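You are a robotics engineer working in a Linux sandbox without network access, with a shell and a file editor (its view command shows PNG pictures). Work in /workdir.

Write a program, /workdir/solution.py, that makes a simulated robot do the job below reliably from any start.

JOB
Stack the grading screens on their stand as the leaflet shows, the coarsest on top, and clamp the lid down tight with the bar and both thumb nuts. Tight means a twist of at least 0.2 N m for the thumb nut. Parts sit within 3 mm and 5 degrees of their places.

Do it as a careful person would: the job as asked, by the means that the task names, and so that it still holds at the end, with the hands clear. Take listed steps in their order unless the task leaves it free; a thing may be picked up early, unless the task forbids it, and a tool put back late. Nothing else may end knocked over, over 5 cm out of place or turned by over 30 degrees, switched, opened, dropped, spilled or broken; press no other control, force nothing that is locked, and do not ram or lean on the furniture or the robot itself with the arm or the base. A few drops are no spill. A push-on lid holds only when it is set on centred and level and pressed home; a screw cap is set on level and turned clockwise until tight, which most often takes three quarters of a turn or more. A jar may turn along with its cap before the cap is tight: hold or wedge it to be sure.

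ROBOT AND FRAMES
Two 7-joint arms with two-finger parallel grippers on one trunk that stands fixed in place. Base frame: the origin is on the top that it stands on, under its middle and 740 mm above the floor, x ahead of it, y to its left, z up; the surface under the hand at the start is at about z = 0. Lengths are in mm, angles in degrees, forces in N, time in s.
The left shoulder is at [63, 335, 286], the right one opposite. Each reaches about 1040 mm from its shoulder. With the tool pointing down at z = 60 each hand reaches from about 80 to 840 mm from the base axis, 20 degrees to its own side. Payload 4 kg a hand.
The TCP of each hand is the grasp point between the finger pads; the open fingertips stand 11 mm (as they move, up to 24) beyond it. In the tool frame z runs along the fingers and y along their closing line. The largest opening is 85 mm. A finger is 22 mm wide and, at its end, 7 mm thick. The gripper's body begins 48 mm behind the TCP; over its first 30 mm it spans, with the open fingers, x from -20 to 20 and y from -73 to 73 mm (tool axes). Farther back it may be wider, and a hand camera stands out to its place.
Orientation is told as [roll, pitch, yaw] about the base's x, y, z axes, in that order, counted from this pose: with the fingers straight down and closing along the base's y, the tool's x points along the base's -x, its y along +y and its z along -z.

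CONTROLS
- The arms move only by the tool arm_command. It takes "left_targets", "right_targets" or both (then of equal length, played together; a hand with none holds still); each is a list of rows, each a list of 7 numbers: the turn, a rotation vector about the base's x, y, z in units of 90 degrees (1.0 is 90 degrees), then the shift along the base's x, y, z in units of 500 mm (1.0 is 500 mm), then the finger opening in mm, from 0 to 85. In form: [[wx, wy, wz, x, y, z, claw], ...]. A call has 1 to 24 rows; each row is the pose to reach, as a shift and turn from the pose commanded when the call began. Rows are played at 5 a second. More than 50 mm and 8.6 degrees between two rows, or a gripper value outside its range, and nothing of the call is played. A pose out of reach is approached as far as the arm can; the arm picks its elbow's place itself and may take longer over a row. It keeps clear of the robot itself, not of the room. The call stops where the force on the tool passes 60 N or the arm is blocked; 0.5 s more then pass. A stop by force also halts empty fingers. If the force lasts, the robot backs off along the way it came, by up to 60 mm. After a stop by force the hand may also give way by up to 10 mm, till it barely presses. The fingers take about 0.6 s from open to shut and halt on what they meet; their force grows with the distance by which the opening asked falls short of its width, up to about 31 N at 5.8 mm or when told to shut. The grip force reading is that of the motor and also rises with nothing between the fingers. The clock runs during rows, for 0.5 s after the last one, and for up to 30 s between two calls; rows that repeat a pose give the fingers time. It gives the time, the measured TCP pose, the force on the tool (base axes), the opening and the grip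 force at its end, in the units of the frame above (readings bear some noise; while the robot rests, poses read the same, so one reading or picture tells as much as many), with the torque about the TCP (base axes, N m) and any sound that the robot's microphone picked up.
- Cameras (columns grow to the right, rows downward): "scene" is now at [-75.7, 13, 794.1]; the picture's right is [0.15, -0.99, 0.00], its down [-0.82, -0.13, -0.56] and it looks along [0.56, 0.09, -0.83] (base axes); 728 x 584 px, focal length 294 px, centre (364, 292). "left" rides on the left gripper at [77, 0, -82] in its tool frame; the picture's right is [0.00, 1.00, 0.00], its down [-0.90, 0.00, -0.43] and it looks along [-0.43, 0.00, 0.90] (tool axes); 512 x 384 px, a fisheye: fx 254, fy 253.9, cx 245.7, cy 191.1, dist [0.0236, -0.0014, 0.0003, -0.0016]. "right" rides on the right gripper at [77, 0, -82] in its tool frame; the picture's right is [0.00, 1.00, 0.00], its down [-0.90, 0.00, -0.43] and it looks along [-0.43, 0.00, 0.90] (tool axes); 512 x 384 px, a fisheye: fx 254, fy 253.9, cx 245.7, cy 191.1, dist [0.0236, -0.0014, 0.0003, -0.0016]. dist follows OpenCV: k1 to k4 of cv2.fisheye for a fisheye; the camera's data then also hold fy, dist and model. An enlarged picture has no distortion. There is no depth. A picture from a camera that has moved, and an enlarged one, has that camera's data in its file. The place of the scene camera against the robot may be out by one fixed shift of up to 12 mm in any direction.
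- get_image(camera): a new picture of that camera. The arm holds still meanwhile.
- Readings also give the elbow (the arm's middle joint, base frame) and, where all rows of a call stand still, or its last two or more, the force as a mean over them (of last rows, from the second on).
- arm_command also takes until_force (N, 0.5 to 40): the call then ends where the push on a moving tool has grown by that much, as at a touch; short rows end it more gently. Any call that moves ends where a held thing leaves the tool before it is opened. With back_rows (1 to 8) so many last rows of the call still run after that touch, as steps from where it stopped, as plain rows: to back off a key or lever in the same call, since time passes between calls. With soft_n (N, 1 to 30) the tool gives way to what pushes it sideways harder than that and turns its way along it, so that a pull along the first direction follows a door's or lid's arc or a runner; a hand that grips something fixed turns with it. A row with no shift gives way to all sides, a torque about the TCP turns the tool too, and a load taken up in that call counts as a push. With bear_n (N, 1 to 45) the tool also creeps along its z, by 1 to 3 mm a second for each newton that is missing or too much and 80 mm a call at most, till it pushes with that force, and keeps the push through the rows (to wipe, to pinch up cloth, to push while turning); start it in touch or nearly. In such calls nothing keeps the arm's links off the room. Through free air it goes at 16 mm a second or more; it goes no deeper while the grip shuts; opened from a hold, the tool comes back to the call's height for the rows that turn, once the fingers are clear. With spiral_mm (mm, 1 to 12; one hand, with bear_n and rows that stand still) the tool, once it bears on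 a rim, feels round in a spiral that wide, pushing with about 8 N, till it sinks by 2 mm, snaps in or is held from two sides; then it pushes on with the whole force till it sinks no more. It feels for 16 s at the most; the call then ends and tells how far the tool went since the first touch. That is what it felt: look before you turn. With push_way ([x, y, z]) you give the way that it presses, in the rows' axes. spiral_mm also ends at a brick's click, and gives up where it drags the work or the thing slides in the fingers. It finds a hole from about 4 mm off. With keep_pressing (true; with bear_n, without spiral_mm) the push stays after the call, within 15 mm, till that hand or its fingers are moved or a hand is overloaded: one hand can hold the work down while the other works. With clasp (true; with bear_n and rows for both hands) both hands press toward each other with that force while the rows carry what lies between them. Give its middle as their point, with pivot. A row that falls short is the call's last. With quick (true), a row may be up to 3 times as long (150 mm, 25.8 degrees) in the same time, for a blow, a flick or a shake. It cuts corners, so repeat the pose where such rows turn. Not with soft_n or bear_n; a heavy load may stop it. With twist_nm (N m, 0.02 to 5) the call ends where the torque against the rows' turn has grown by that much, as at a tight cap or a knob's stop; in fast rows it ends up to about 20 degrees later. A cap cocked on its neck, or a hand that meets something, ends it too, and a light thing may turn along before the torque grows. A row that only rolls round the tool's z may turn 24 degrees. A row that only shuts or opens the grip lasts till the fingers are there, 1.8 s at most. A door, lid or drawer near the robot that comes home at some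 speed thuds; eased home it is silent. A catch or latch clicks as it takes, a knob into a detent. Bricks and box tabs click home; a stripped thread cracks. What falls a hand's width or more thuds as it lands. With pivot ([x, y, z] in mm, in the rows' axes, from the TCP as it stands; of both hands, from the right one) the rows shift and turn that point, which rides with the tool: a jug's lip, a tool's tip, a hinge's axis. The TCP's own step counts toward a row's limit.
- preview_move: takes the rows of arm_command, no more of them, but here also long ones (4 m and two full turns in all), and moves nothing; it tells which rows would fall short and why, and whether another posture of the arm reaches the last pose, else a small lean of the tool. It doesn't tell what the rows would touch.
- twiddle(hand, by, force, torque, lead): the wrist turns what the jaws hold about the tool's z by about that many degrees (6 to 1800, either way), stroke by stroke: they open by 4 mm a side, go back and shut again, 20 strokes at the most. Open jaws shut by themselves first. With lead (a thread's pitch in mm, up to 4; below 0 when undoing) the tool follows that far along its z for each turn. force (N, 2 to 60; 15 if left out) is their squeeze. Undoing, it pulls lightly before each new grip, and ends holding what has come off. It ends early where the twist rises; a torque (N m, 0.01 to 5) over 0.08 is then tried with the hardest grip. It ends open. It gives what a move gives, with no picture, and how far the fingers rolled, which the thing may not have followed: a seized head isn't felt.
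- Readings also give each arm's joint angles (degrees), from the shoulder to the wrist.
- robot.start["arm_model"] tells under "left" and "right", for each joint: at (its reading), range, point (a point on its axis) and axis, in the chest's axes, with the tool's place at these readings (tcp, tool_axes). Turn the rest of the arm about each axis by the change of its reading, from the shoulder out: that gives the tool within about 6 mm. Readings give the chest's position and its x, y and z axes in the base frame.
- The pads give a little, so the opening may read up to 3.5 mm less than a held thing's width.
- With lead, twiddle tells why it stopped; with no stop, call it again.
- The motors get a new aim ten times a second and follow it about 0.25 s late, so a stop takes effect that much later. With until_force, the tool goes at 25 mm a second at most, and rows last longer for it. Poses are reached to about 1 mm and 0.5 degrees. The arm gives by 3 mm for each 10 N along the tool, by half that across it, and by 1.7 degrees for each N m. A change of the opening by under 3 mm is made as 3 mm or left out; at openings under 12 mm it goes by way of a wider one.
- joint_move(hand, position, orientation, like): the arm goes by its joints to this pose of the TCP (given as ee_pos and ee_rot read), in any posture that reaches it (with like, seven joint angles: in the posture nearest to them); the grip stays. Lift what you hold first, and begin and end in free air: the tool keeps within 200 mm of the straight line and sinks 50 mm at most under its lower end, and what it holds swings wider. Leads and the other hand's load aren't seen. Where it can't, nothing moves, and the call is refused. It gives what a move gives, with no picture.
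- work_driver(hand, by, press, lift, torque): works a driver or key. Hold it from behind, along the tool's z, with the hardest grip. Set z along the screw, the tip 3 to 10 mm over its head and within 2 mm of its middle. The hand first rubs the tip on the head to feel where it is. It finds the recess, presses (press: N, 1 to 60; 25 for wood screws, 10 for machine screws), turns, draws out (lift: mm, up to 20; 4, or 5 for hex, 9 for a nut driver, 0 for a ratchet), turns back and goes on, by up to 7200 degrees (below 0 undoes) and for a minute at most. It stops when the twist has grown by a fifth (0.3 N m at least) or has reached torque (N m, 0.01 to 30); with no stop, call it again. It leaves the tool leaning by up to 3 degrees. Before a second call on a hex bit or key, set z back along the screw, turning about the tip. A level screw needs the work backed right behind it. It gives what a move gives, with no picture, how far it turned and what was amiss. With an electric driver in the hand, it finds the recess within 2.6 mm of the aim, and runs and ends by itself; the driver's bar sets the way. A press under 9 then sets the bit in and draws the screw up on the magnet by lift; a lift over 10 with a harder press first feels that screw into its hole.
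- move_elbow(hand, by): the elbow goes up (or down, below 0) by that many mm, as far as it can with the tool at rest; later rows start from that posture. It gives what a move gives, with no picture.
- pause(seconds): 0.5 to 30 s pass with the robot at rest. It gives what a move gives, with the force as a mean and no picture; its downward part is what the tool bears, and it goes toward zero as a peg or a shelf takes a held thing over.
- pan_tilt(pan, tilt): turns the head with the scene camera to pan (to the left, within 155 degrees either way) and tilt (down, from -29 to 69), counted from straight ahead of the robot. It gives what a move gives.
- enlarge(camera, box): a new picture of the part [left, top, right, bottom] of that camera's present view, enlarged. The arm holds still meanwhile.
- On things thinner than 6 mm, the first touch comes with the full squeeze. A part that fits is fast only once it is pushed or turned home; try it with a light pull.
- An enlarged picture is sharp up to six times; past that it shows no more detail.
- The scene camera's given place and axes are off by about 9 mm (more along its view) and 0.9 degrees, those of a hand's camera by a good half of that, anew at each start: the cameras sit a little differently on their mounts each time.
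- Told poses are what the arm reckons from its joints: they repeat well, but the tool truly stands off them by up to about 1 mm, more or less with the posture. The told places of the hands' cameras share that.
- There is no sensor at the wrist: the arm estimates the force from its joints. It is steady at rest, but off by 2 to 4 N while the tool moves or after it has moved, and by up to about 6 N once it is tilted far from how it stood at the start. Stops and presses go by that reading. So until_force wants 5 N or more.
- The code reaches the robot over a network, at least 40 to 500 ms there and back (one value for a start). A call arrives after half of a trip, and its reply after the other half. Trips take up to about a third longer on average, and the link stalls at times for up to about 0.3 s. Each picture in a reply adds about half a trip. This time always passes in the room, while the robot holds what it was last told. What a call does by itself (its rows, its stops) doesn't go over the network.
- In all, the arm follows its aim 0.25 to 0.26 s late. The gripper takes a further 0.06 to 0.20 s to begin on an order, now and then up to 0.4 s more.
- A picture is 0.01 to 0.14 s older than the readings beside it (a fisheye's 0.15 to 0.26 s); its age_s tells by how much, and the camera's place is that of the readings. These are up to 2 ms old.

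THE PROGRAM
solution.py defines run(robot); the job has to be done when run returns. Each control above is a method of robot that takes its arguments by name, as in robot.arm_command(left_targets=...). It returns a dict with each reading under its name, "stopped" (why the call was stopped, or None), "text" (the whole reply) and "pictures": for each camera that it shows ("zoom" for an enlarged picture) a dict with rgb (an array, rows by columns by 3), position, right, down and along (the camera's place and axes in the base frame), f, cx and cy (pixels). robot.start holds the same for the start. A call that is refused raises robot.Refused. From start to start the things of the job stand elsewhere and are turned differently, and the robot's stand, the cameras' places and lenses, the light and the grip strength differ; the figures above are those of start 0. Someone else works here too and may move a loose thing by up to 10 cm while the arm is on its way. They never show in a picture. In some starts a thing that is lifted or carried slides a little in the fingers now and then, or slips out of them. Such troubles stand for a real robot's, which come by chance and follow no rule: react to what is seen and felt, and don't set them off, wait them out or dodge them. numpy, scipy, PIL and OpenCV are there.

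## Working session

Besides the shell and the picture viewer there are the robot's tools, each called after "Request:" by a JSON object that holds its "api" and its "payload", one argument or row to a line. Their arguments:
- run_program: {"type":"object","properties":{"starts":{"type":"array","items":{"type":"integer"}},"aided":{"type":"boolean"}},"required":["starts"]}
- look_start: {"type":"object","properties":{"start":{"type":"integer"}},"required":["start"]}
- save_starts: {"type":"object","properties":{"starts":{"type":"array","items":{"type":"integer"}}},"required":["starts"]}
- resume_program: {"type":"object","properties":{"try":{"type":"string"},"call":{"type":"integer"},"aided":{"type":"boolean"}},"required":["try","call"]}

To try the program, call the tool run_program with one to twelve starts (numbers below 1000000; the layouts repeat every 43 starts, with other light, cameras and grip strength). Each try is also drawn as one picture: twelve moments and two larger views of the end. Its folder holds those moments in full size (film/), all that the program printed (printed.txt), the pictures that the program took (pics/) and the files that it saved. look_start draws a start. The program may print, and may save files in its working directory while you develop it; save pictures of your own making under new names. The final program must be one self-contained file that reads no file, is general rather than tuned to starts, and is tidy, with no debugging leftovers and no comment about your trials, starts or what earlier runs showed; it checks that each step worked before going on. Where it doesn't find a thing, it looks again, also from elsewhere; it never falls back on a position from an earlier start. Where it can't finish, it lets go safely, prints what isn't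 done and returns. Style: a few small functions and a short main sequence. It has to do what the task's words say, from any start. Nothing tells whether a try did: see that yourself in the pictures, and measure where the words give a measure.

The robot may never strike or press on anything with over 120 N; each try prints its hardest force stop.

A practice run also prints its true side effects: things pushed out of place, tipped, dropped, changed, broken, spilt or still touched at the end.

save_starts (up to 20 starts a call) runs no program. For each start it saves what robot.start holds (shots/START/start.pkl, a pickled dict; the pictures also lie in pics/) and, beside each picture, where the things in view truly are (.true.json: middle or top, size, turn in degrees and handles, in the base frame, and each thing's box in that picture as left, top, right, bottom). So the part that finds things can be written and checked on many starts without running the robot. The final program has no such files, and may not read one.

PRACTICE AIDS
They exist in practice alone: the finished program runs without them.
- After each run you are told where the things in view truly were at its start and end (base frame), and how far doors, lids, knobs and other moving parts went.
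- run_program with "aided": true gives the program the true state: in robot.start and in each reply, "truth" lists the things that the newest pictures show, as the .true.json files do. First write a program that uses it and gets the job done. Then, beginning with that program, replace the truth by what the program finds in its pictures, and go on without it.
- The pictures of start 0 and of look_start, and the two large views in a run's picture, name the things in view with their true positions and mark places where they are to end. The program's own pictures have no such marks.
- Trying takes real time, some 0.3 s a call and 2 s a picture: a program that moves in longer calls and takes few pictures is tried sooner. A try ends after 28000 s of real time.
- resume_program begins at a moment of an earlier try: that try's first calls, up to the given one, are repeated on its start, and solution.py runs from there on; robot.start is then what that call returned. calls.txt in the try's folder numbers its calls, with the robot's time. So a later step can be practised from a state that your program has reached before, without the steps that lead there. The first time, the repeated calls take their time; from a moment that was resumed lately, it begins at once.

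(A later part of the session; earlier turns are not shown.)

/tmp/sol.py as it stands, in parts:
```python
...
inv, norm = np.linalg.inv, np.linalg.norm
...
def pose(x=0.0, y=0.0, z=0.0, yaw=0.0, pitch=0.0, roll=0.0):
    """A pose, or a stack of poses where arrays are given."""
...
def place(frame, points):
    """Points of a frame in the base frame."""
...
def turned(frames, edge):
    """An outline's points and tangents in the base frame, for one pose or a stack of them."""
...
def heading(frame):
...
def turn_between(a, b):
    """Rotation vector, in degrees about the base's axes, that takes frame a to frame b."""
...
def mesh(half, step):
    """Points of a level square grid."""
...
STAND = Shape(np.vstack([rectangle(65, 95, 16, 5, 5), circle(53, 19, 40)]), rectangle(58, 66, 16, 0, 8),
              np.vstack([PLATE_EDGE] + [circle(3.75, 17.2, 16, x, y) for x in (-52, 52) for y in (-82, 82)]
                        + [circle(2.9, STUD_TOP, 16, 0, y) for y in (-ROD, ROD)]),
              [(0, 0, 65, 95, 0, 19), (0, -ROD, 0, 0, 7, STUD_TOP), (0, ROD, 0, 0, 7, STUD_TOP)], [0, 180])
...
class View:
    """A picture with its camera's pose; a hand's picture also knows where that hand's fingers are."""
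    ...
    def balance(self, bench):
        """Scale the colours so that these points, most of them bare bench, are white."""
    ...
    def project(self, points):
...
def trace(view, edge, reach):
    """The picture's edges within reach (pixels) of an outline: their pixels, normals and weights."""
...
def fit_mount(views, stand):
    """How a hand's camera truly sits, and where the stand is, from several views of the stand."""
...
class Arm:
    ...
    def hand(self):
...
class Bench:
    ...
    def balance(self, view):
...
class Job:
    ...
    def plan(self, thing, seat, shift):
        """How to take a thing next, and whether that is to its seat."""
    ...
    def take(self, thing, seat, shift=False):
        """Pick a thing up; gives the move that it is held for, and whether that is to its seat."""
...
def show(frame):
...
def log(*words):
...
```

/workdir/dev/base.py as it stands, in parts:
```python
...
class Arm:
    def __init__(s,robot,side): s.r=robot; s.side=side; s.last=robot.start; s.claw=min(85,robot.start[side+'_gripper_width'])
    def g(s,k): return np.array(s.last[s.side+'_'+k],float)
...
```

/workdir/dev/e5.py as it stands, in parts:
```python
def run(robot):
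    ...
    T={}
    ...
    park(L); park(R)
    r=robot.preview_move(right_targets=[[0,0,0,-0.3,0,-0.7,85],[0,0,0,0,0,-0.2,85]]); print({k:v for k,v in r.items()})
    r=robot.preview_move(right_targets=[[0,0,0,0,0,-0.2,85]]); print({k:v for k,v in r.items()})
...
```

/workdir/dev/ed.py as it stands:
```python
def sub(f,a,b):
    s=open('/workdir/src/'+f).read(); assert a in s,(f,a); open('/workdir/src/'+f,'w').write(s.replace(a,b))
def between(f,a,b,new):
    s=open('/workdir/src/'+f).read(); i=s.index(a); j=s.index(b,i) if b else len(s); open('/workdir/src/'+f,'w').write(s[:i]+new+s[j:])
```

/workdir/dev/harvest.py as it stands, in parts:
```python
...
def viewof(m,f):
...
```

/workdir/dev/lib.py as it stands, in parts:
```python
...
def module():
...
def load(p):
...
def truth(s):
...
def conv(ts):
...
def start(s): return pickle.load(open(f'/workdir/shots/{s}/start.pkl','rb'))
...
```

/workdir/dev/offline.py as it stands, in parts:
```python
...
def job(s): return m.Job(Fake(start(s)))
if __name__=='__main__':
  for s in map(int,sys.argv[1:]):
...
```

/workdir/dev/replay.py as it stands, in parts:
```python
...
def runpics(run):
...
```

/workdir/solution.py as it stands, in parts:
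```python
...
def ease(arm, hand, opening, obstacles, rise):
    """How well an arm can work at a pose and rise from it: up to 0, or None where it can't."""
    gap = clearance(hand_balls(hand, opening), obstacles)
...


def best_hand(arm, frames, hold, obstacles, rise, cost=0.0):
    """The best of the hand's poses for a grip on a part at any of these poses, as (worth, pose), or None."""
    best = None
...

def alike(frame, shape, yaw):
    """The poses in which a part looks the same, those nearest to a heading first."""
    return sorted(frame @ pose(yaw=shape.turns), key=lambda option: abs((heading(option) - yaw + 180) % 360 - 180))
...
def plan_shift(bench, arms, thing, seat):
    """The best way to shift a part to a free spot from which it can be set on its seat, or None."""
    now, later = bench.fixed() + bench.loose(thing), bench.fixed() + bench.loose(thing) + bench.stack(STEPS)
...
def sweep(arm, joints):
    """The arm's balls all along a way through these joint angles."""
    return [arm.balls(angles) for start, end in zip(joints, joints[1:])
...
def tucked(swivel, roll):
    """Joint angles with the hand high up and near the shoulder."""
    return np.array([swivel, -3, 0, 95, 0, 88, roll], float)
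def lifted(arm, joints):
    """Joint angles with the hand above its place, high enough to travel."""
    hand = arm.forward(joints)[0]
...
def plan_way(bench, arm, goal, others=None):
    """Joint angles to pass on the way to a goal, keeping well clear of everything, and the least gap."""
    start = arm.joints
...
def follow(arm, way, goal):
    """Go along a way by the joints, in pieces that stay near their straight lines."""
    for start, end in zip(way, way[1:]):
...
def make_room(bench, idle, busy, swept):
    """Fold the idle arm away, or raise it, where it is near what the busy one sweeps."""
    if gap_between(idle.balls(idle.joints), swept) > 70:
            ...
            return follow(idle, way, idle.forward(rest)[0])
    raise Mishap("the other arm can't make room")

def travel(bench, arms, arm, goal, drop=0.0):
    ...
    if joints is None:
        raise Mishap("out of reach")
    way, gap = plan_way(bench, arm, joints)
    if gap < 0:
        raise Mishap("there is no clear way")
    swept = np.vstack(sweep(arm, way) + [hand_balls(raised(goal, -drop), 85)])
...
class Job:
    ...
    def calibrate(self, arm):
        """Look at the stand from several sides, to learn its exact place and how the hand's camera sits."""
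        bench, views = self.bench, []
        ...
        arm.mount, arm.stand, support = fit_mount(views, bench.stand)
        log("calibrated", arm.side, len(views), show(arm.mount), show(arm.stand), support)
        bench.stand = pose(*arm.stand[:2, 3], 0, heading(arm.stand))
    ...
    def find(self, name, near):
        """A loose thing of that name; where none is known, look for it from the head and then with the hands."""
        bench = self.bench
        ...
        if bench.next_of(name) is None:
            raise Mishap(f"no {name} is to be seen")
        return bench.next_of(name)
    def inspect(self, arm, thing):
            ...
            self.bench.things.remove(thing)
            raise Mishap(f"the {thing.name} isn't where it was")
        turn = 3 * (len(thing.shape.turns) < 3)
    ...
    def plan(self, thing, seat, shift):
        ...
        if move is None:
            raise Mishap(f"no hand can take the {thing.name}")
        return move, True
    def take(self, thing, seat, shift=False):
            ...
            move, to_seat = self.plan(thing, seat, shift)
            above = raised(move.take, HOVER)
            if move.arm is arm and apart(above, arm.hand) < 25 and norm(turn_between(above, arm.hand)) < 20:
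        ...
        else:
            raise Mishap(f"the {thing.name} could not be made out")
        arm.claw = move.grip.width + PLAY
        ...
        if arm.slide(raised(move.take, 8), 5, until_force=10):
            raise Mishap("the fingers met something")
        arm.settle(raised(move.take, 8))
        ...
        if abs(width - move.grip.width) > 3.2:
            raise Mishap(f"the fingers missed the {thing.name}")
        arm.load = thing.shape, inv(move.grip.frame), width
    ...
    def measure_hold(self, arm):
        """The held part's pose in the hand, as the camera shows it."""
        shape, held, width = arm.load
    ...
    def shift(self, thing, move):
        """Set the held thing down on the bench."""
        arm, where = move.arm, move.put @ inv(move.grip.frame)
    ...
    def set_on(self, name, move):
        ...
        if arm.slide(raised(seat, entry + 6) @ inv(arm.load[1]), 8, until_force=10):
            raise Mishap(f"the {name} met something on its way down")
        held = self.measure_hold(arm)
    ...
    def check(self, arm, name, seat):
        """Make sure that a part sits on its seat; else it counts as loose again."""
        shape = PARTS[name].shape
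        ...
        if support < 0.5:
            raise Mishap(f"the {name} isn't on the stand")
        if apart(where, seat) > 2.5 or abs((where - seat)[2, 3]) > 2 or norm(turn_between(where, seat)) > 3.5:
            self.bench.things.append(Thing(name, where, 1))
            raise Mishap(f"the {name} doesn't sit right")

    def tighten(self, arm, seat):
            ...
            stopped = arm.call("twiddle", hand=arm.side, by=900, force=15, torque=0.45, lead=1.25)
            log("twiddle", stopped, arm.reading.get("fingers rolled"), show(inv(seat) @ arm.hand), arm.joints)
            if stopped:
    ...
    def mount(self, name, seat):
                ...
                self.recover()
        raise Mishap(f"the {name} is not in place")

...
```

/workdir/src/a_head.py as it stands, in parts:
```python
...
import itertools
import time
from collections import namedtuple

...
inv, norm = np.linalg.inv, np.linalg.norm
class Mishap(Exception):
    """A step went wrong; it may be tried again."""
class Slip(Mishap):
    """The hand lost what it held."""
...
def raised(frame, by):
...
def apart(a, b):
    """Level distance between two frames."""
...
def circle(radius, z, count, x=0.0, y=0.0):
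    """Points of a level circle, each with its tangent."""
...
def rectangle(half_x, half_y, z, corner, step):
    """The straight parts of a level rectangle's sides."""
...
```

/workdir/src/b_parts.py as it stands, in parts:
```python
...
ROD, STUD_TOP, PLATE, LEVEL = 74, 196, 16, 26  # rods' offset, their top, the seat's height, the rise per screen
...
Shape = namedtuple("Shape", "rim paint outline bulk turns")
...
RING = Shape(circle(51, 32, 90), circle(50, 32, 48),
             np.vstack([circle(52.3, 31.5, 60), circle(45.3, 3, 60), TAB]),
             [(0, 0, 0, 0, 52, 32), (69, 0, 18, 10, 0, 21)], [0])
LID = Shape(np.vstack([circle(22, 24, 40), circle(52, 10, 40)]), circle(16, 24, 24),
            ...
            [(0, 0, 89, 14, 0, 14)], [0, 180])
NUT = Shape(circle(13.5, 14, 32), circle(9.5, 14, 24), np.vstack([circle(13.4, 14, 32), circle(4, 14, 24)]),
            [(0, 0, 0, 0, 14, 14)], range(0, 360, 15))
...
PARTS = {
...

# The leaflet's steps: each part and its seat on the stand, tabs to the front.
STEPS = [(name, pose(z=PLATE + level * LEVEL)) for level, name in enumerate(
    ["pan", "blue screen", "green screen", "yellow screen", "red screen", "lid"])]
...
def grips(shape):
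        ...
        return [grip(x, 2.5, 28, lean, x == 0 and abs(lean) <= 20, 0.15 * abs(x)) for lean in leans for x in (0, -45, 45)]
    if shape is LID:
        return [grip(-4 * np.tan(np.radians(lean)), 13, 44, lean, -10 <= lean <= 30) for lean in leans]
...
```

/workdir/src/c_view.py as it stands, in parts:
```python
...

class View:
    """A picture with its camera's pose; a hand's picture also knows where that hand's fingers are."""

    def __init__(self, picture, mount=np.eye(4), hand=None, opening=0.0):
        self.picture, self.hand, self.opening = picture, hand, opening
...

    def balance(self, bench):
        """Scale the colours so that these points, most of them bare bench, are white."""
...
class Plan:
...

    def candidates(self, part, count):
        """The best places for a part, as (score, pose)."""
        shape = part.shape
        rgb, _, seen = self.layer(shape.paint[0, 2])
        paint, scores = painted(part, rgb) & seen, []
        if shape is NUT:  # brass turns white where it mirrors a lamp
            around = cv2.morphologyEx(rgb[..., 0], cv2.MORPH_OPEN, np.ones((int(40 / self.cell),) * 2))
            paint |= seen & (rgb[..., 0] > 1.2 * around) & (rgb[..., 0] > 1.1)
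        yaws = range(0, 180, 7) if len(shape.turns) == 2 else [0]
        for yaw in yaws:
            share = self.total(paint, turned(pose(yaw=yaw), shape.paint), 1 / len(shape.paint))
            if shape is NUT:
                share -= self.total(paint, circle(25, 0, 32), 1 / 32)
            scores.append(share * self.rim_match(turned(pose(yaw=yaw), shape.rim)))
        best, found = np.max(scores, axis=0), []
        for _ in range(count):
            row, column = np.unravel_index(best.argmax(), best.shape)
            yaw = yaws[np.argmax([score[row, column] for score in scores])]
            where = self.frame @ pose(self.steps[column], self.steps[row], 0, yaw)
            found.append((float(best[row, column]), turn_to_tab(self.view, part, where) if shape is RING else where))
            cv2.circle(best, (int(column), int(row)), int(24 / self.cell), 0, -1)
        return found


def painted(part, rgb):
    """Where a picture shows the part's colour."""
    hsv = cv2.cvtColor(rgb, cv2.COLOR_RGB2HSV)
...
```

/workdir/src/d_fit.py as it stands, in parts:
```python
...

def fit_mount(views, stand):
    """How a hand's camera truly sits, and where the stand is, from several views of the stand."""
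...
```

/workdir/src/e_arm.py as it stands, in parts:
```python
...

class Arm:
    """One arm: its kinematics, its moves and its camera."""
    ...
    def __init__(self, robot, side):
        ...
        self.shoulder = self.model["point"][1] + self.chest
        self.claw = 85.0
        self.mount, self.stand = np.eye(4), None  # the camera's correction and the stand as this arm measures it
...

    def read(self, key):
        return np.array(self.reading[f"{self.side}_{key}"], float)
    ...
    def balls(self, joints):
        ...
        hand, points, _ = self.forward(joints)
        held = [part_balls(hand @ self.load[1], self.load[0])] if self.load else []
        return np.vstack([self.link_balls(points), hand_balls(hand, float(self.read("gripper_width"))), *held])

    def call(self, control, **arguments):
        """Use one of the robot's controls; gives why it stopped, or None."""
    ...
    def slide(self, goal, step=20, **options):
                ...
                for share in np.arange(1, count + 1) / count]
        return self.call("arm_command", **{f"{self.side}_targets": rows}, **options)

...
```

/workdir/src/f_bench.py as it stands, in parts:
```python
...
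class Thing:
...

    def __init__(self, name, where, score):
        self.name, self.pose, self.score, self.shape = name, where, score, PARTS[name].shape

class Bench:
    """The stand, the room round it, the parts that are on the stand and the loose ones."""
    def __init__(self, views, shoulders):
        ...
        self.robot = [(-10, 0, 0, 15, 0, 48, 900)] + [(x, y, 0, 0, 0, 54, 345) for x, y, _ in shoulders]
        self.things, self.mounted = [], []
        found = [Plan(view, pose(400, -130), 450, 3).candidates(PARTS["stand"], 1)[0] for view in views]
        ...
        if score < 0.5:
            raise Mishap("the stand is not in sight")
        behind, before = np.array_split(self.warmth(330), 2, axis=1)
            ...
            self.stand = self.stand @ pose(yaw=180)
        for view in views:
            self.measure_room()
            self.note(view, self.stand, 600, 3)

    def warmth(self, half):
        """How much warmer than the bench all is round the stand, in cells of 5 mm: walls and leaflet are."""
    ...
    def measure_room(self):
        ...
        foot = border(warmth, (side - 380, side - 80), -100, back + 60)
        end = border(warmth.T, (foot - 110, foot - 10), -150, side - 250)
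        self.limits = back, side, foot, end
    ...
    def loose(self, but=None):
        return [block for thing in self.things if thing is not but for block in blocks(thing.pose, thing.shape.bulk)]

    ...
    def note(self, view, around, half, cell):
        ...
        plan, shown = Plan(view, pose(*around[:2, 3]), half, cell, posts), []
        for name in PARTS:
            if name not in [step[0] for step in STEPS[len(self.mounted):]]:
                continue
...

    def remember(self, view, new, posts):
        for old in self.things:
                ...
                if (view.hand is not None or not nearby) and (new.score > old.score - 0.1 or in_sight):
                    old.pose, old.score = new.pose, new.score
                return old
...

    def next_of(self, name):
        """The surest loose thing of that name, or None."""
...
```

```bash
cd /workdir; cat > /tmp/t.py <<'E'
import sys; sys.path.insert(0,'/workdir/dev')
from harvest import *
m=module(); F=pickle.load(open('runs/013_start0/fits.pkl','rb'))
rec=pickle.load(open('runs/013_start0/record.pkl','rb'))
for f in F:
    if not f['name']: continue
    v=viewof(m,f); T=[t for t in conv(rec[f['call']-1][3].get('truth',[])) if t[0]==f['name']]
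    T=sorted(T,key=lambda t:np.hypot(t[1]-f['pose'][0,3],t[2]-f['pose'][1,3]))
    s=''
    if T:
        t=T[0]; d=f['pose'][:2,3]-t[1:3]; s=f"err base {d} hand {v.hand[:2,:2].T@d} yaw {(m.heading(f['pose'])-t[3]+90)%180-90:.1f}"
        s+=' z %.1f'%(f['pose'][2,3]-[u['centre'][2]-{'pan':16,'lid':12,'bar':7,'nut':7}.get(f['name'],16) for u in sorted(rec[f['call']-1][3]['truth'],key=lambda u:np.hypot(u['centre'][0]-t[1],u['centre'][1]-t[2])) if NAMES.get(u['name'])==f['name']][0])
    print(f['call'],f['side'][0],f['kind'][:7].ljust(7),f['name'][:6].ljust(6),m.show(m.inv(v.hand)@v.told),'hyaw %.0f'%m.heading(v.hand),s)
E
python /tmp/t.py
```

```text
33 r inspect pan    (-77.7 -0.1 83.1 | 89.9 0.2 154.5) hyaw -180 err base [-1.01  0.65] hand [ 1.01 -0.65] yaw 0.2 z 0.0
45 r measure pan    (-77.1 0.6 82.4 | 89.9 0.2 154.5) hyaw 180 err base [-1.61  0.52] hand [ 1.61 -0.52] yaw -0.1 z 1.1
48 r measure pan    (-76.9 -0.0 82.4 | 90.0 0.1 154.5) hyaw 180 err base [-1.02  1.17] hand [ 1.02 -1.17] yaw -0.3 z 1.3
57 r check   pan    (-76.5 0.2 81.9 | 90.0 0.1 154.5) hyaw 178 err base [-0.95  0.73] hand [ 0.98 -0.69] yaw -0.1 z 0.7
69 r inspect blue s (-76.7 -0.4 82.3 | 90.0 0.1 154.6) hyaw -128 err base [-1.42 -0.03] hand [ 0.88 -1.1 ] yaw -0.3 z 0.0
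81 r measure blue s (-76.8 -0.8 81.8 | 90.1 0.1 154.5) hyaw 180 err base [-2.9   1.45] hand [ 2.85 -1.44] yaw -0.1 z -0.2
84 r measure blue s (-76.9 -0.1 82.4 | 90.0 0.2 154.5) hyaw 180 err base [-1.48  1.22] hand [ 1.47 -1.22] yaw -0.1 z 0.6
92 r check   blue s (-77.0 -0.3 82.0 | 90.0 -0.0 154.4) hyaw 180 err base [-0.54  1.27] hand [ 0.54 -1.27] yaw -0.3 z 1.2
99 l inspect green  (-77.2 1.3 82.3 | 90.0 -0.0 154.6) hyaw -58 err base [1.02 1.09] hand [-0.38  1.44] yaw -0.3 z 0.0
115 l inspect green  (-77.5 1.5 82.2 | 90.0 -0.0 154.7) hyaw -56 err base [0.72 1.24] hand [-0.61  1.29] yaw 0.1 z 0.0
130 l inspect green  (-77.4 1.2 81.4 | 89.9 -0.0 154.7) hyaw -56 err base [0.78 0.97] hand [-0.36  1.19] yaw 0.1 z 0.0
142 l measure green  (-77.7 -1.2 82.4 | 90.0 0.2 154.5) hyaw 180 err base [0.1  1.45] hand [-0.1  -1.45] yaw 0.4 z 0.9
145 l measure green  (-77.2 -0.8 82.3 | 90.0 0.1 154.6) hyaw 180 err base [0.18 0.9 ] hand [-0.17 -0.9 ] yaw 0.2 z 0.8
153 l check   green  (-78.0 -0.1 81.8 | 90.0 0.2 154.4) hyaw 180 err base [0.1  1.83] hand [-0.09 -1.83] yaw -0.2 z 0.3
158 l inspect yellow (-77.8 1.3 82.2 | 89.9 -0.0 154.6) hyaw -78 err base [0.4  0.92] hand [-0.82  0.58] yaw 0.4 z 0.0
170 l measure yellow (-77.8 -1.3 81.6 | 90.0 0.1 154.4) hyaw -180 err base [-0.15  1.98] hand [ 0.15 -1.98] yaw 0.7 z 0.3
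173 l measure yellow (-77.6 -0.9 82.0 | 90.0 0.1 154.6) hyaw 180 err base [-0.36  1.84] hand [ 0.37 -1.84] yaw -0.2 z 0.4
181 l check   yellow (-77.5 -1.3 81.1 | 90.0 0.2 154.5) hyaw 180 err base [-0.12  1.13] hand [ 0.13 -1.13] yaw -0.4 z 0.5
185 l inspect red sc (-75.7 -0.0 81.7 | 89.9 -0.0 154.4) hyaw 62 err base [0.46 1.53] hand [1.54 0.31] yaw 0.1 z 0.0
197 l measure red sc (-77.6 -1.1 81.9 | 90.0 0.1 154.5) hyaw -180 err base [-0.13  2.05] hand [ 0.12 -2.05] yaw 0.5 z 0.6
200 l measure red sc (-77.7 -0.8 82.3 | 90.0 0.1 154.5) hyaw 180 err base [-0.38  1.17] hand [ 0.37 -1.17] yaw 0.3 z 0.3
208 l check   red sc (-78.1 -0.7 81.8 | 89.9 0.2 154.4) hyaw 180 err base [0.93 1.85] hand [-0.9  -1.85] yaw -0.2 z 0.2
214 r inspect lid    (-76.9 -0.1 82.1 | 89.9 -0.0 154.4) hyaw 105 err base [-0.2  1. ] hand [ 1.01 -0.06] yaw -17.0 z 0.0
226 r measure lid    (-76.4 -0.1 81.7 | 90.0 0.1 154.4) hyaw 150 err base [-0.24  1.32] hand [ 0.87 -1.02] yaw 87.7 z 0.2
229 r measure lid    (-76.7 -0.6 81.9 | 89.9 -0.3 154.4) hyaw 150 err base [0.31 1.39] hand [ 0.42 -1.36] yaw 88.1 z -0.3
237 r check   lid    (-76.8 -0.4 81.6 | 90.0 -0.0 154.5) hyaw 150 err base [-0.24  1.31] hand [ 0.86 -1.01] yaw 87.9 z -0.6
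242 l inspect bar    (-77.8 0.9 82.2 | 90.0 0.0 154.6) hyaw -89 err base [1.05 0.82] hand [-0.8   1.06] yaw -0.4 z -0.0
260 l inspect bar    (-76.3 0.1 81.6 | 90.0 -0.1 154.3) hyaw 60 err base [0.57 1.82] hand [1.86 0.42] yaw -0.3 z -0.0
272 l measure bar    (-77.8 0.7 81.9 | 90.0 -0.0 154.6) hyaw -90 err base [0.71 0.52] hand [-0.52  0.71] yaw 0.1 z 0.2
275 l measure bar    (-78.2 0.9 82.5 | 90.0 -0.0 154.6) hyaw -90 err base [0.82 1.37] hand [-1.37  0.82] yaw 0.2 z 0.7
283 l check   bar    (-77.9 1.1 81.4 | 90.0 0.1 154.6) hyaw -90 err base [1.35 1.35] hand [-1.35  1.35] yaw 0.2 z -0.1
287 l inspect nut    (-76.6 1.6 81.2 | 89.9 -0.0 154.5) hyaw -45 err base [0.42 2.24] hand [-1.3   1.88] yaw -69.0 z -0.0
299 l measure nut    (-77.6 -1.1 81.7 | 89.9 0.1 154.5) hyaw 180 err base [0.46 1.57] hand [-0.46 -1.57] yaw 61.0 z 0.1
302 l measure nut    (-77.8 -1.1 82.2 | 90.0 0.1 154.5) hyaw 180 err base [-0.6  1. ] hand [ 0.6 -1. ] yaw 60.9 z -1.2
313 l check   nut    (-76.3 1.2 80.6 | 89.9 -0.2 154.6) hyaw -2 err base [-0.51  1.04] hand [-0.55  1.02] yaw 54.9 z 2.2
316 r inspect nut    (-77.0 0.0 82.5 | 89.9 0.1 154.5) hyaw 150 err base [-0.1   1.05] hand [ 0.61 -0.86] yaw -24.0 z 0.0
319 r inspect nut    (-77.2 -0.4 82.1 | 89.9 0.1 154.5) hyaw -150 err base [-0.54  0.9 ] hand [ 0.01 -1.05] yaw -24.0 z -0.0
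333 r measure nut    (-76.6 -0.3 81.4 | 90.0 0.1 154.4) hyaw -180 err base [-1.21  1.44] hand [ 1.21 -1.44] yaw 5.1 z -0.5
336 r measure nut    (-76.8 -0.0 82.2 | 90.0 0.2 154.6) hyaw 180 err base [-0.93  0.95] hand [ 0.94 -0.95] yaw 4.8 z 0.2
347 r check   nut    (-77.0 -0.2 81.9 | 90.0 -0.1 154.4) hyaw 100 err base [0.08 0.84] hand [ 0.81 -0.22] yaw -71.2 z 1.4
```

```bash
cd /workdir; cat > /tmp/t.py <<'E'
import sys; sys.path.insert(0,'/workdir/dev')
from harvest import *
m=module(); rec=pickle.load(open('runs/013_start0/record.pkl','rb'))
def H(r,s): return m.pose(*r[s+'_ee_pos'],*r[s+'_ee_rot'][::-1])
# settling: own last reading against the next one, taken while the other arm moves
full=[(n,nm,kw,r) for n,nm,kw,r in rec if 'left_ee_pos' in r]
for (n,nm,kw,r),(n2,nm2,kw2,r2) in zip(full,full[1:]):
    if nm=='joint_move' and nm2=='joint_move' and kw['hand']!=kw2['hand']:
        s=kw['hand']; print('settle',n,s,(H(r2,s)-H(r,s))[:3,3],m.turn_between(H(r,s),H(r2,s)))
pics=[p for p in runpics('013_start0') if not os.path.basename(p).startswith('000')]
st=pickle.load(open('runs/013_start0/start.pkl','rb')); last=st; V={'left':[],'right':[]}
for s in V: print('start',s,m.View(st['pictures'][s]).told[:3,3]-m.place(H(st,s),(-77,0,82)))
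for n,nm,kw,r in rec:
    if nm=='get_image':
        p=pics.pop(0); s=kw['camera']
        if s in V and len(V[s])<6:
            v=m.View(load(p),np.eye(4),H(last,s),45); V[s].append(v); print(n,s,v.told[:3,3]-m.place(v.hand,(-77,0,82)),m.show(v.hand), r.keys())
    else: last=r
for s in V:
    for v in V[s]: v.balance(m.place(m.pose(346,0),m.mesh(240,12)))
    for mode in (0,1):
        if mode:
            L=m.inv(H(st,s))@m.View(st['pictures'][s]).told
            for v in V[s]: v.told=v.hand@L
        mt,S,sup=m.fit_mount(V[s],m.pose(346,-9,0,180))
        res=[]
        for v in V[s]:
            e=m.turned(S,m.STAND.outline); p,nr,w=m.trace(v,e,1.5); d=((v.project(e[:,:3])-p)*nr).sum(1); res.append(np.sqrt((w*d*d).sum()/w.sum()))
        print(s,mode,m.show(m.inv(V[s][0].hand)@V[s][0].camera),m.show(S),round(sup,3),np.array(res))
E
python /tmp/t.py
```

```text
settle 16 left [ 0.8  0.1 -0.1] [ 0.08  0.05 -0.1 ]
settle 96 right [-0.1  0.5 -0.2] [ 0.01 -0.07 -0.03]
settle 211 left [ 0.   0.  -0.2] [-0.  -0.  -0.1]
settle 239 right [-0.1  0.6 -0.5] [-0.14  0.03  0.1 ]
settle 330 left [-0.3  0.2 -0.5] [ 0.01 -0.14  0.  ]
start left [ 0.7  1.2 -0.2]
start right [0.2 0.3 0.1]
3 left [ 0.5   0.84 -0.2 ] (263.1 -13.1 320.0 | 180.0 0.0 -0.1) dict_keys(['stopped', 'text', 'taken', 'truth'])
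5 left [ 0.46  0.99 -0.17] (345.2 -9.4 244.9 | -90.0 0.2 -0.1) dict_keys(['stopped', 'text', 'taken', 'truth'])
7 left [ 0.93  1.29 -0.23] (344.9 -9.8 244.9 | 89.9 -0.2 0.0) dict_keys(['stopped', 'text', 'taken', 'truth'])
9 left [ 1.09  0.7  -0.69] (244.9 -9.7 190.5 | -179.6 20.0 0.2) dict_keys(['stopped', 'text', 'taken', 'truth'])
11 left [ 0.39  1.27 -0.17] (295.2 -10.2 90.1 | -179.9 0.2 0.0) dict_keys(['stopped', 'text', 'taken', 'truth'])
13 left [ 0.45  1.06 -0.36] (275.4 -9.9 110.4 | 180.0 -11.9 0.1) dict_keys(['stopped', 'text', 'taken', 'truth'])
18 right [-0.2  -0.29  0.  ] (275.4 -8.5 319.7 | 179.9 0.0 0.3) dict_keys(['stopped', 'text', 'taken', 'truth'])
20 right [-0.26  0.26  0.04] (350.3 -6.2 245.1 | -90.5 -0.1 -0.2) dict_keys(['stopped', 'text', 'taken', 'truth'])
22 right [-0.31  0.24  0.14] (350.0 -6.7 244.8 | 89.7 -0.1 -0.2) dict_keys(['stopped', 'text', 'taken', 'truth'])
24 right [-0.09  0.03 -0.11] (250.1 -6.0 190.1 | 179.7 19.9 0.0) dict_keys(['stopped', 'text', 'taken', 'truth'])
26 right [-0.2   0.29  0.  ] (300.1 -6.2 90.3 | 179.9 0.0 0.1) dict_keys(['stopped', 'text', 'taken', 'truth'])
28 right [-0.33  0.44 -0.18] (280.0 -6.8 109.8 | 179.7 -11.7 0.1) dict_keys(['stopped', 'text', 'taken', 'truth'])
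left 0 (-79.7 -1.9 77.9 | 90.1 0.3 154.4) (346.5 -8.5 0.5 | -179.9 -0.0 -0.1) 0.964 [0.26 0.23 0.3  0.31 0.29 0.26]
left 1 (-79.1 -0.6 77.8 | 89.8 0.2 154.4) (345.7 -10.2 0.5 | 179.9 -0.0 0.0) 0.956 [0.24 0.26 0.27 0.43 0.28 0.32]
right 0 (-74.5 3.6 86.4 | 90.2 0.2 154.2) (345.5 -9.0 0.8 | 179.9 0.0 -0.1) 0.961 [0.24 0.31 0.46 0.27 0.33 0.27]
right 1 (-75.1 4.0 86.3 | 90.3 0.2 154.2) (345.9 -9.8 0.8 | 180.0 -0.0 -0.0) 0.969 [0.23 0.3  0.27 0.28 0.4  0.44]
```

```bash
cd /workdir; cp -r src /tmp/src_v1; python - <<'E'
import sys; sys.path.insert(0,'dev')
from ed import *
# ---- view
between('c_view.py','    def __init__(self, picture, mount','    def balance','''    def __init__(self, picture, hand=None, mount=None, opening=0.0):
        self.picture, self.hand, self.opening = picture, hand, opening
        self.camera = told_camera(picture) if hand is None else hand @ mount
        self.rgb = cv2.GaussianBlur(np.asarray(picture["rgb"], np.float32), (0, 0), 0.6)

''')
sub('c_view.py','class View:','''def told_camera(picture):
    camera, axes = pose(*picture["position"]), np.column_stack([picture[axis] for axis in ("right", "down", "along")])
    camera[:3, :3] = Rotation.from_matrix(axes).as_matrix()
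    return camera


class View:''')
between('c_view.py','    def candidates(self, part, count):','def painted','''    def candidates(self, part, count):
        """The best places for a part, as (score, pose)."""
        shape = part.shape
        rgb, _, seen = self.layer(shape.paint[0, 2])
        paint, scores = painted(part, rgb) & seen, []
        if shape is NUT:  # brass turns white where it mirrors a lamp
            around = cv2.morphologyEx(rgb[..., 0], cv2.MORPH_OPEN, np.ones((int(40 / self.cell),) * 2))
            paint |= seen & (rgb[..., 0] > 1.2 * around) & (rgb[..., 0] > 1.1)
        yaws = range(0, 180, 6) if len(shape.turns) == 2 else [0]
        for yaw in yaws:
            points, rim = turned(pose(yaw=yaw), shape.paint), turned(pose(yaw=yaw), shape.rim)
            share, visible = (self.total(layer, points, 1 / len(points)) for layer in (paint, seen))
            if shape is NUT:
                share -= self.total(paint, circle(25, 0, 32), 1 / 32)
            scores.append(share * self.rim_match(rim) / np.maximum(visible, 0.6) ** 1.7)
        best, found = np.max(scores, axis=0), []
        for _ in range(count):
            row, column = np.unravel_index(best.argmax(), best.shape)
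            yaw = yaws[np.argmax([score[row, column] for score in scores])]
            where = self.frame @ pose(self.steps[column], self.steps[row], 0, yaw)
            found.append((float(best[row, column]), turn_to_tab(self.view, part, where) if shape is RING else where))
            cv2.circle(best, (int(column), int(row)), int(24 / self.cell), 0, -1)
        return found


''')
between('d_fit.py','def fit_mount',None,'''def fit_mount(views, mount, stand):
    """How a camera truly sits on its hand, and where the stand is, from several views of the stand."""
    def sights(x, outline):
        for view in views:
            view.camera = view.hand @ mount @ pose(*x[:6])
        return [(view, turned(stand @ pose(*x[6:]), outline)) for view in views]

    spread = np.array([5, 5, 5, 0.6, 0.6, 0.6, 8, 8, 1, 3, 0.1, 0.1])
    x, _ = fit(lambda x: sights(x, PLATE_EDGE), np.zeros(12), spread, (14, 8, 4))
    x, support = fit(lambda x: sights(x, STAND.outline), x, spread, (3, 2, 1.5))
    return mount @ pose(*x[:6]), stand @ pose(*x[6:]), support

''')
# ---- parts
sub('b_parts.py','NUT = Shape(','''BAR_ON_EDGE = Shape(rectangle(89, 7, 28, 3, 3), rectangle(84, 3, 28, 0, 6), rectangle(89, 7, 28, 3, 5),
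                    [(0, 0, 89, 7, 0, 28)], [0, 180])
NUT = Shape(''')
sub('b_parts.py','''
# The leaflet's steps''','''TOPPLED = {"bar": BAR_ON_EDGE}  # how a part may land when it falls

# The leaflet's steps''')
sub('b_parts.py','''    if shape is LID:''','''    if shape in TOPPLED.values():
        return [grip(0, 19, 20, lean, False) for lean in leans]
    if shape is LID:''')
sub('b_parts.py','if shape in TOPPLED.values():','if shape is BAR_ON_EDGE:')
# ---- arm
between('e_arm.py','        self.claw = 85.0','    def read(','''        self.aim, self.claw = self.hand, 85.0  # the pose and the opening last commanded
        self.mount = inv(self.hand) @ told_camera(robot.start["pictures"][side])
        self.stand = None  # the stand's pose as this arm measures it
        self.load = None

''')
sub('e_arm.py','class Arm:','''# What a hand holds: the thing, its pose in the hand and the width that the fingers felt
Load = namedtuple("Load", "thing held width")


class Arm:''')
sub('e_arm.py','[part_balls(hand @ self.load[1], self.load[0])]','[part_balls(hand @ self.load.held, self.load.thing.shape)]')
between('e_arm.py','    def call(self, control',None,'''    def call(self, control, aim=None, **arguments):
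        """Use one of the robot's controls, which is to end at aim; gives why it stopped, or None."""
        try:
            self.reading = getattr(self.robot, control)(**arguments)
        except self.robot.Refused as refusal:
            raise Mishap(f"{control} was refused: {refusal}") from refusal
        stopped = self.reading["stopped"]
        self.aim = self.hand if stopped or aim is None or norm((aim - self.hand)[:3, 3]) > 5 else aim
        if self.load and (self.read("gripper_width") < self.load.width - 2.5 or "left the tool" in str(stopped)):
            raise Slip(f"the {self.load.thing.name} slipped out of the fingers")
        return stopped

    def swing(self, goal, joints):
        """Go to a pose by the joints."""
        angles = Rotation.from_matrix(goal[:3, :3]).as_euler("xyz", degrees=True)
        stopped = self.call("joint_move", goal, hand=self.side, position=goal[:3, 3].tolist(),
                            orientation=angles.tolist(), like=joints.tolist())
        if stopped:
            raise Mishap(stopped)

    def slide(self, goal, step=20, **options):
        """Go straight to a pose, step mm a row; gives why it stopped, or None."""
        shift, turn = (goal - self.aim)[:3, 3], turn_between(self.aim, goal)
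        count = int(np.clip(np.ceil(max(norm(shift) / step, norm(turn) / 4)), 1, 24))
        rows = [[*(turn * share / 90).tolist(), *(shift * share / 500).tolist(), self.claw]
                for share in np.arange(1, count + 1) / count]
        return self.call("arm_command", goal, **{f"{self.side}_targets": rows}, **options)

    def rise(self, by, step=20):
        return self.slide(raised(self.aim, by), step)

    def stay(self, aim, **options):
        rows = [[0, 0, 0, 0, 0, 0, self.claw]] * 2
        return self.call("arm_command", aim, **{f"{self.side}_targets": rows}, **options)

    def jaws(self, opening):
        self.load = None
        if opening != self.claw:
            self.claw = float(opening)
            self.stay(self.aim)

    def look(self):
        self.call("pause", self.aim, seconds=0.5)
        return self.view(self.robot.get_image(camera=self.side))

    def view(self, reply):
        return View(reply["pictures"][self.side], self.hand, self.mount, float(self.read("gripper_width")))

''')
sub('a_head.py','import time\n','')
# ---- bench
between('f_bench.py','    def __init__(self, name, where, score):','class Bench','''    def __init__(self, name, where, score=0.0, shape=None):
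        self.name, self.pose, self.score, self.shape = name, where, score, shape or PARTS[name].shape

    @property
    def on_bench(self):
        return self.pose[2, 3] < PLATE - 4

    @property
    def bulk(self):
        return blocks(self.pose, self.shape.bulk)


''')
sub('f_bench.py','self.things, self.mounted = [], []','self.things, self.mounted, self.felt = [], [], []')
sub('f_bench.py','-150, side - 250)','side - 530, side - 330)')
sub('f_bench.py','''        return [block for thing in self.things if thing is not but for block in blocks(thing.pose, thing.shape.bulk)]''','''        return [block for thing in self.things if thing is not but for block in thing.bulk] + self.felt''')
between('f_bench.py','        for name in PARTS:\n            if name not in','    def remember','''        for name, part in PARTS.items():
            if name not in [step[0] for step in STEPS[len(self.mounted):]]:
                continue
            shapes = [part.shape] + ([TOPPLED[name]] if name in TOPPLED and half < 400 else [])
            hits = [Thing(name, where, score, shape) for shape in shapes
                    for score, where in plan.candidates(part._replace(shape=shape), 4) if score > 0.55]
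            hits = sorted(filter(self.could_lie, hits), key=lambda hit: -hit.score)
            shown += [self.remember(view, hit, posts) for hit in hits[:3 if name == "nut" else 1]]
        return shown

    def could_lie(self, new):
        """Whether a part can be there at all: on the stand's part of the bench and in no surer thing."""
        order = list(PARTS)
        surer = [block for thing in self.things if order.index(thing.name) < order.index(new.name) and thing.on_bench
                 for block in thing.bulk]
        x, y, _ = place(inv(self.stand), new.pose[:3, 3])
        ball = np.array([[*new.pose[:2, 3], 0, 0.5 * new.shape.bulk[0][4]]])
        others = self.fixed() + surer if new.name in ("lid", "pan", "nut") else self.robot
        return x < 420 and np.hypot(x, y) < 580 and clearance(ball, others) > 0

''')
sub('f_bench.py','old.pose, old.score = new.pose, new.score','old.pose, old.score, old.shape = new.pose, new.score, new.shape')
E
cat > src/g_motion.py <<'E'

# ---------------------------------------------------------------- choosing grips

HOVER, CRUISE, PLAY = 80, 300, 20  # rise over a grip, height for travelling, opening beyond a part's width

# take and put: the hand's poses at the part and where it is to go; seated: that is its seat on the stand
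Move = namedtuple("Move", "worth arm grip take put seated", defaults=(None, False))


def ease(arm, hand, opening, obstacles, rise):
    """How well an arm can work at a pose and rise from it: up to 0, or None where it can't."""
    gap = clearance(hand_balls(hand, opening), obstacles)
    joints = [arm.solve(frame) if gap > 3 else None for frame in (hand, raised(hand, rise))]
    if any(angles is None for angles in joints):
        return None
    gap = min(gap, *(clearance(arm.link_balls(arm.forward(angles)[1]), obstacles) - 10 for angles in joints))
    margin = min(arm.margin(angles) for angles in joints)
    across = max(-hand[1, 3] * np.sign(arm.shoulder[1]), 0)
    return None if gap < 3 else 1.5 * min(gap - 15, 0) + 0.8 * min(margin - 10, 0) - across / 100


def best_hand(arm, frames, hold, obstacles, rise, cost=0.0):
    """The best of the hand's poses for a grip on a part at any of these poses, as (worth, pose), or None."""
    best = None
    for order, frame in enumerate(frames):
        worth = ease(arm, frame @ hold.frame, hold.width + PLAY, obstacles, rise)
        if worth is not None and (best is None or worth - cost * order > best[0] + 1):
            best = worth - cost * order, frame @ hold.frame
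        if best and best[0] >= -cost * order - 1:
            break
    return best


def alike(frame, shape, yaw):
    """The poses in which a part looks the same, those nearest to a heading first."""
    return sorted(frame @ pose(yaw=shape.turns), key=lambda option: abs((heading(option) - yaw + 180) % 360 - 180))


def takes(arms, thing, obstacles, exact=False):
    """The ways to take a thing, the best first."""
    moves = [Move(best[0] - hold.cost - 5 * (arm.stand is None), arm, hold, best[1])
             for arm in arms for hold in grips(thing.shape) if not exact or (hold.exact and arm.stand is not None)
             for best in [best_hand(arm, alike(thing.pose, thing.shape, heading(arm.aim)), hold, obstacles, HOVER)] if best]
    return sorted(moves, key=lambda move: -move.worth)


def plan_mount(bench, arms, thing, seat, obstacles):
    """The best way to take a part and set it on its seat, or None."""
    at_seat, best = bench.room + blocks(bench.stand, STAND.bulk[1:]), None
    for move in takes(arms, thing, obstacles, exact=True):
        if best and best.worth >= move.worth:
            break
        seats = alike(move.arm.stand @ seat, thing.shape, heading(bench.stand))
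        put = best_hand(move.arm, seats, move.grip, at_seat, STUD_TOP + 35 - seat[2, 3], 0.2)
        if put and (best is None or move.worth + put[0] > best.worth):
            best = move._replace(worth=move.worth + put[0], put=put[1], seated=True)
    return best


def plan_shift(bench, arms, thing, seat):
    """The best way to shift a part to a free spot from which it can be set on its seat, or None."""
    now = bench.fixed() + bench.loose(thing)
    later, size = now + bench.stack(STEPS), sum(thing.shape.bulk[0][3:5])
    spots = [pose(*place(bench.stand, (x, y, 0))[:2]) for x, y, _ in mesh(360, 40)
             if 150 < np.hypot(x, y) < 400 and x < 270 and y > -290]
    spots = [spot for spot in spots if clearance(np.array([[*spot[:3, 3], size]]), later) > 30]
    spots.sort(key=lambda spot: apart(spot, thing.pose) + apart(spot, bench.stand))
    for move in takes(arms, thing, now)[:8]:
        for where in (spot @ pose(yaw=yaw) for spot in spots for yaw in range(0, 360, 30)):
            if clearance(part_balls(where, thing.shape), later) < 30:
                continue
            put = best_hand(move.arm, [where], move.grip, now, HOVER)
            onward = put and put[0] > -6 and plan_mount(bench, arms, Thing(thing.name, where), seat, later)
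            if onward and onward.worth > -12:
                return move._replace(put=put[1])
    return None


def plan_move(bench, arms, thing, seat, shift):
    """How to handle a thing next: to its seat where that goes well and no shift is asked for."""
    obstacles = bench.loose(thing) + (bench.fixed() if thing.on_bench else bench.room + blocks(bench.stand, STAND.bulk))
    if thing.shape is not PARTS[thing.name].shape:
        move = next(iter(takes(arms, thing, obstacles)), None)
    else:
        move = None if shift else plan_mount(bench, arms, thing, seat, obstacles)
        if move is None or (move.worth < -18 and thing.on_bench):
            other = plan_shift(bench, arms, thing, seat)
            move = other if other and (move is None or other.worth > move.worth + 8) else move
    if move is None:
        raise Mishap(f"no hand can take the {thing.name}")
    return move


def in_the_way(bench, arms):
    """A part to shift first, with its seat: it lies where the next one goes, or the stack would hem it in."""
    def worth(thing, steps):
        return max([move.worth for move in takes(arms, thing, bench.fixed() + bench.stack(steps))], default=-99)

    name, seat = STEPS[len(bench.mounted)]
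    hold, where = grips(PARTS[name].shape)[0], bench.stand @ seat
    needed = np.vstack([hand_balls(where @ hold.frame, hold.width + PLAY), part_balls(where, PARTS[name].shape)])
    for thing in bench.things:
        turn = [step[0] for step in STEPS].index(thing.name)
        if thing.name != name and turn > len(bench.mounted) and apart(thing.pose, bench.stand) < 200:
            if clearance(needed, thing.bulk) < 8 or worth(thing, STEPS[:turn]) < min(-14, worth(thing, []) - 5):
                return thing, STEPS[turn][1]
    return None


# ---------------------------------------------------------------- finding ways

def sweep(arm, joints):
    """The arm's balls all along a way through these joint angles."""
    return [arm.balls(angles) for start, end in zip(joints, joints[1:])
            for angles in np.linspace(start, end, int(np.max(np.abs(end - start) / [2, 2, 3, 3, 4, 4, 8])) + 2)]


def tucked(swivel, roll):
    """Joint angles with the hand high up and near the shoulder."""
    return np.array([swivel, -3, 0, 95, 0, 88, roll], float)


def lifted(arm, joints):
    """Joint angles with the hand above its place, high enough to travel."""
    hand = arm.forward(joints)[0]
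    inward = (arm.shoulder - hand[:3, 3]) * [1, 1, 0]
    options = (arm.solve(pose(*share * inward) @ raised(hand, max(CRUISE - hand[2, 3], 0))) for share in (0, 0.1, 0.2, -0.2))
    return next((angles for angles in options if angles is not None), tucked(joints[0], joints[6]))


def plan_way(bench, arm, goal, others=None):
    """Joint angles to pass on the way to a goal, keeping well clear of everything, and the least gap."""
    start = arm.joints
    up, over = lifted(arm, start), lifted(arm, goal)
    x, y, _ = bench.stand[:3, 3] - arm.shoulder
    middle = arm.model["axis"][0, 2] * np.degrees(np.arctan2(y, x))
    obstacles, options = bench.fixed() + bench.loose() + [(0, 0, 0, 0, 0, 5000, 0)], []
    for vias in ([], [up], [over], [up, over], [up, tucked(start[0], start[6]), tucked(goal[0], goal[6]), over],
                 [up, tucked(middle, start[6]), tucked(middle, goal[6]), over]):
        swept = sweep(arm, [start, *vias, goal])
        gaps = np.array([min(clearance(balls, obstacles), np.inf if others is None else gap_between(balls, others))
                         for balls in swept])
        cost = (np.maximum(35 - gaps, 0) ** 2).sum() + 1e5 * (gaps < min(gaps[0], 4) - 1).sum() + 5 * len(gaps) + 60 * len(vias)
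        options.append((cost, gaps.min() - min(gaps[0] - 1, 0), vias))
        if gaps.min() > 35:
            break
    _, gap, vias = min(options, key=lambda option: option[0])
    return [start, *vias, goal], gap


def follow(arm, way, goal):
    """Go along a way by the joints, in pieces that stay near their straight lines."""
    for start, end in zip(way, way[1:]):
        if np.abs(end - start).max() < 2 and end is not way[-1]:
            continue
        first, middle, last = (arm.forward(angles)[0] for angles in (start, (start + end) / 2, end))
        if norm((middle - (first + last) / 2)[:3, 3]) > 120 or middle[2, 3] < min(first[2, 3], last[2, 3]) - 35:
            follow(arm, [start, (start + end) / 2], middle)
        arm.swing(goal if end is way[-1] else last, end)


def make_room(bench, idle, busy, swept):
    """Fold the idle arm away, or raise it, where it is near what the busy one sweeps."""
    if gap_between(idle.balls(idle.joints), swept) > 70:
        return

    def worth(joints):
        return min(gap_between(idle.balls(joints), swept), 150) - 0.3 * np.abs(joints - idle.joints).max()

    rests = [tucked(swivel, roll) - [0, 0, 0, 50 * high, 0, 30 * high, 0]
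             for swivel in range(-120, 121, 10) for roll in (idle.joints[6], 0) for high in (0, 1)]
    for rest in sorted((rest for rest in rests if clearance(idle.balls(rest), bench.fixed()) > 35), key=worth, reverse=True):
        way, gap = plan_way(bench, idle, rest, busy.balls(busy.joints))
        if gap > 0 and gap_between(idle.balls(rest), swept) > 20:
            return follow(idle, way, idle.forward(rest)[0])
    raise Mishap("the other arm can't make room")

E
cat > src/h_job.py <<'E'

# ---------------------------------------------------------------- the job

TWIST = 0.35  # N m that the nuts are tightened to
ENTRY = {"bar": 26, "nut": 12}  # how far above its seat a part first meets the stand; 6 for the others
THREAD = 8  # how far above its seat a nut meets its thread


class Job:
    def __init__(self, robot):
        self.robot = robot
        self.arms = [Arm(robot, "left"), Arm(robot, "right")]
        self.bench = self.survey()

    def survey(self):
        """Make out the bench from the first pictures; where they don't show the stand, turn the head."""
        reply, shoulders = self.robot.start, [arm.shoulder for arm in self.arms]
        hands = [arm.view(reply) for arm in self.arms]
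        for pan in (0, -35, 35, -70, 70):
            try:
                return Bench([View(reply["pictures"]["scene"]), *hands], shoulders)
            except Mishap:
                self.robot.pan_tilt(pan=pan, tilt=50)
                reply, hands = self.robot.get_image(camera="scene"), [arm.look() for arm in self.arms]
        raise Mishap("the stand is not in sight")

    def travel(self, arm, goal, drop=0.0, room=0.0):
        """Bring a hand to a pose through free air, with room to go down by drop and for the elbow to swing."""
        joints = arm.solve(goal)
        if joints is None:
            raise Mishap("out of reach")
        way, gap = plan_way(self.bench, arm, joints)
        if gap < 0:
            raise Mishap("there is no clear way")
        elbow = [*(arm.shoulder + place(goal, (0, 0, 310))) / 2, room]
        swept = np.vstack([*sweep(arm, way), hand_balls(raised(goal, -drop), 85), elbow])
        make_room(self.bench, self.arms[arm is self.arms[0]], arm, swept)
        follow(arm, way, goal)

    def look(self, arm):
        return self.bench.balance(arm.look())

    def calibrate(self, arm):
        """Look at the stand from several sides, to learn its exact place and how the hand's camera sits."""
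        bench, views = self.bench, []
        for spot in (pose(71, 0, 320), pose(0, 0, 245, 90), pose(0, 0, 245, -90), pose(100, 0, 190, 0, 20),
                     pose(55, 0, 90), pose(75, 0, 110, 0, -12)):
            if ease(arm, bench.stand @ spot, 40, bench.fixed() + bench.loose(), 0) is None:
                continue
            arm.jaws(40)
            self.travel(arm, bench.stand @ spot)
            views.append(self.look(arm))
            if len(views) == 1:
                bench.refine(views[0])
        if len(views) >= 3:
            mount, stand, support = fit_mount(views, arm.mount, bench.stand)
            log("calibrated", arm.side, len(views), show(inv(arm.mount) @ mount), show(stand), support)
            if support > 0.7:
                arm.mount, arm.stand, bench.stand = mount, stand, pose(*stand[:2, 3], 0, heading(stand))
                bench.learn(views[2::-1])

    def find(self, name):
        """A loose thing of that name; where none is known, look for it from the head and then with the hands."""
        bench = self.bench
        if bench.next_of(name) is None:
            view = View(self.robot.get_image(camera="scene")["pictures"]["scene"])
            bench.note(bench.balance(view), bench.stand, 600, 3)
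        spots = [pose(*place(bench.stand, (x, y, 330))) for x in (-170, 30, 230) for y in (-380, -130, 130, 330)]
        for spot in sorted(spots, key=lambda spot: apart(spot, bench.lost)):
            if bench.next_of(name):
                break
            options = [(best[0] - apart(arm.aim, best[1]) / 200, arm, best[1]) for arm in self.arms for best in [best_hand(
                arm, alike(spot, NUT, heading(arm.aim)), Grip(pose(60), 40, False, 0), bench.fixed(), 0)] if best]
            if options:
                _, arm, hand = max(options, key=lambda option: option[0])
                self.travel(arm, hand)
                bench.note(self.look(arm), spot, 330, 2.5)
        if bench.next_of(name) is None:
            raise Mishap(f"no {name} is to be seen")
        return bench.next_of(name)

    def inspect(self, arm, thing):
        """Measure a thing from just above; it is forgotten where it isn't there."""
        view = self.look(arm)
        there = not thing.on_bench or thing in self.bench.note(view, thing.pose, 220, 2)
        turn = 3 * (len(thing.shape.turns) < 3)
        where, support = fit_pose(view, thing.shape.outline, thing.pose, (2, 2, 0, turn, 0, 0))
        if there and (support < 0.75 or not thing.on_bench):
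            tilted, better = fit_pose(view, thing.shape.outline, where, (3, 3, 4, turn, 4, 4))
            if better > support + 0.1 * thing.on_bench and tilted[2, 3] > -1.5:
                where, support = tilted, better
        log("inspect", thing.name, there, show(where), thing.score, support, thing.shape is BAR_ON_EDGE)
        if not there or support < 0.45:
            self.bench.forget(thing)
            raise Mishap(f"the {thing.name} isn't where it was")
        thing.pose = where

    def approach(self, thing, seat, shift):
        """Bring a hand over a thing, until a look from there bears the plan out; gives that plan."""
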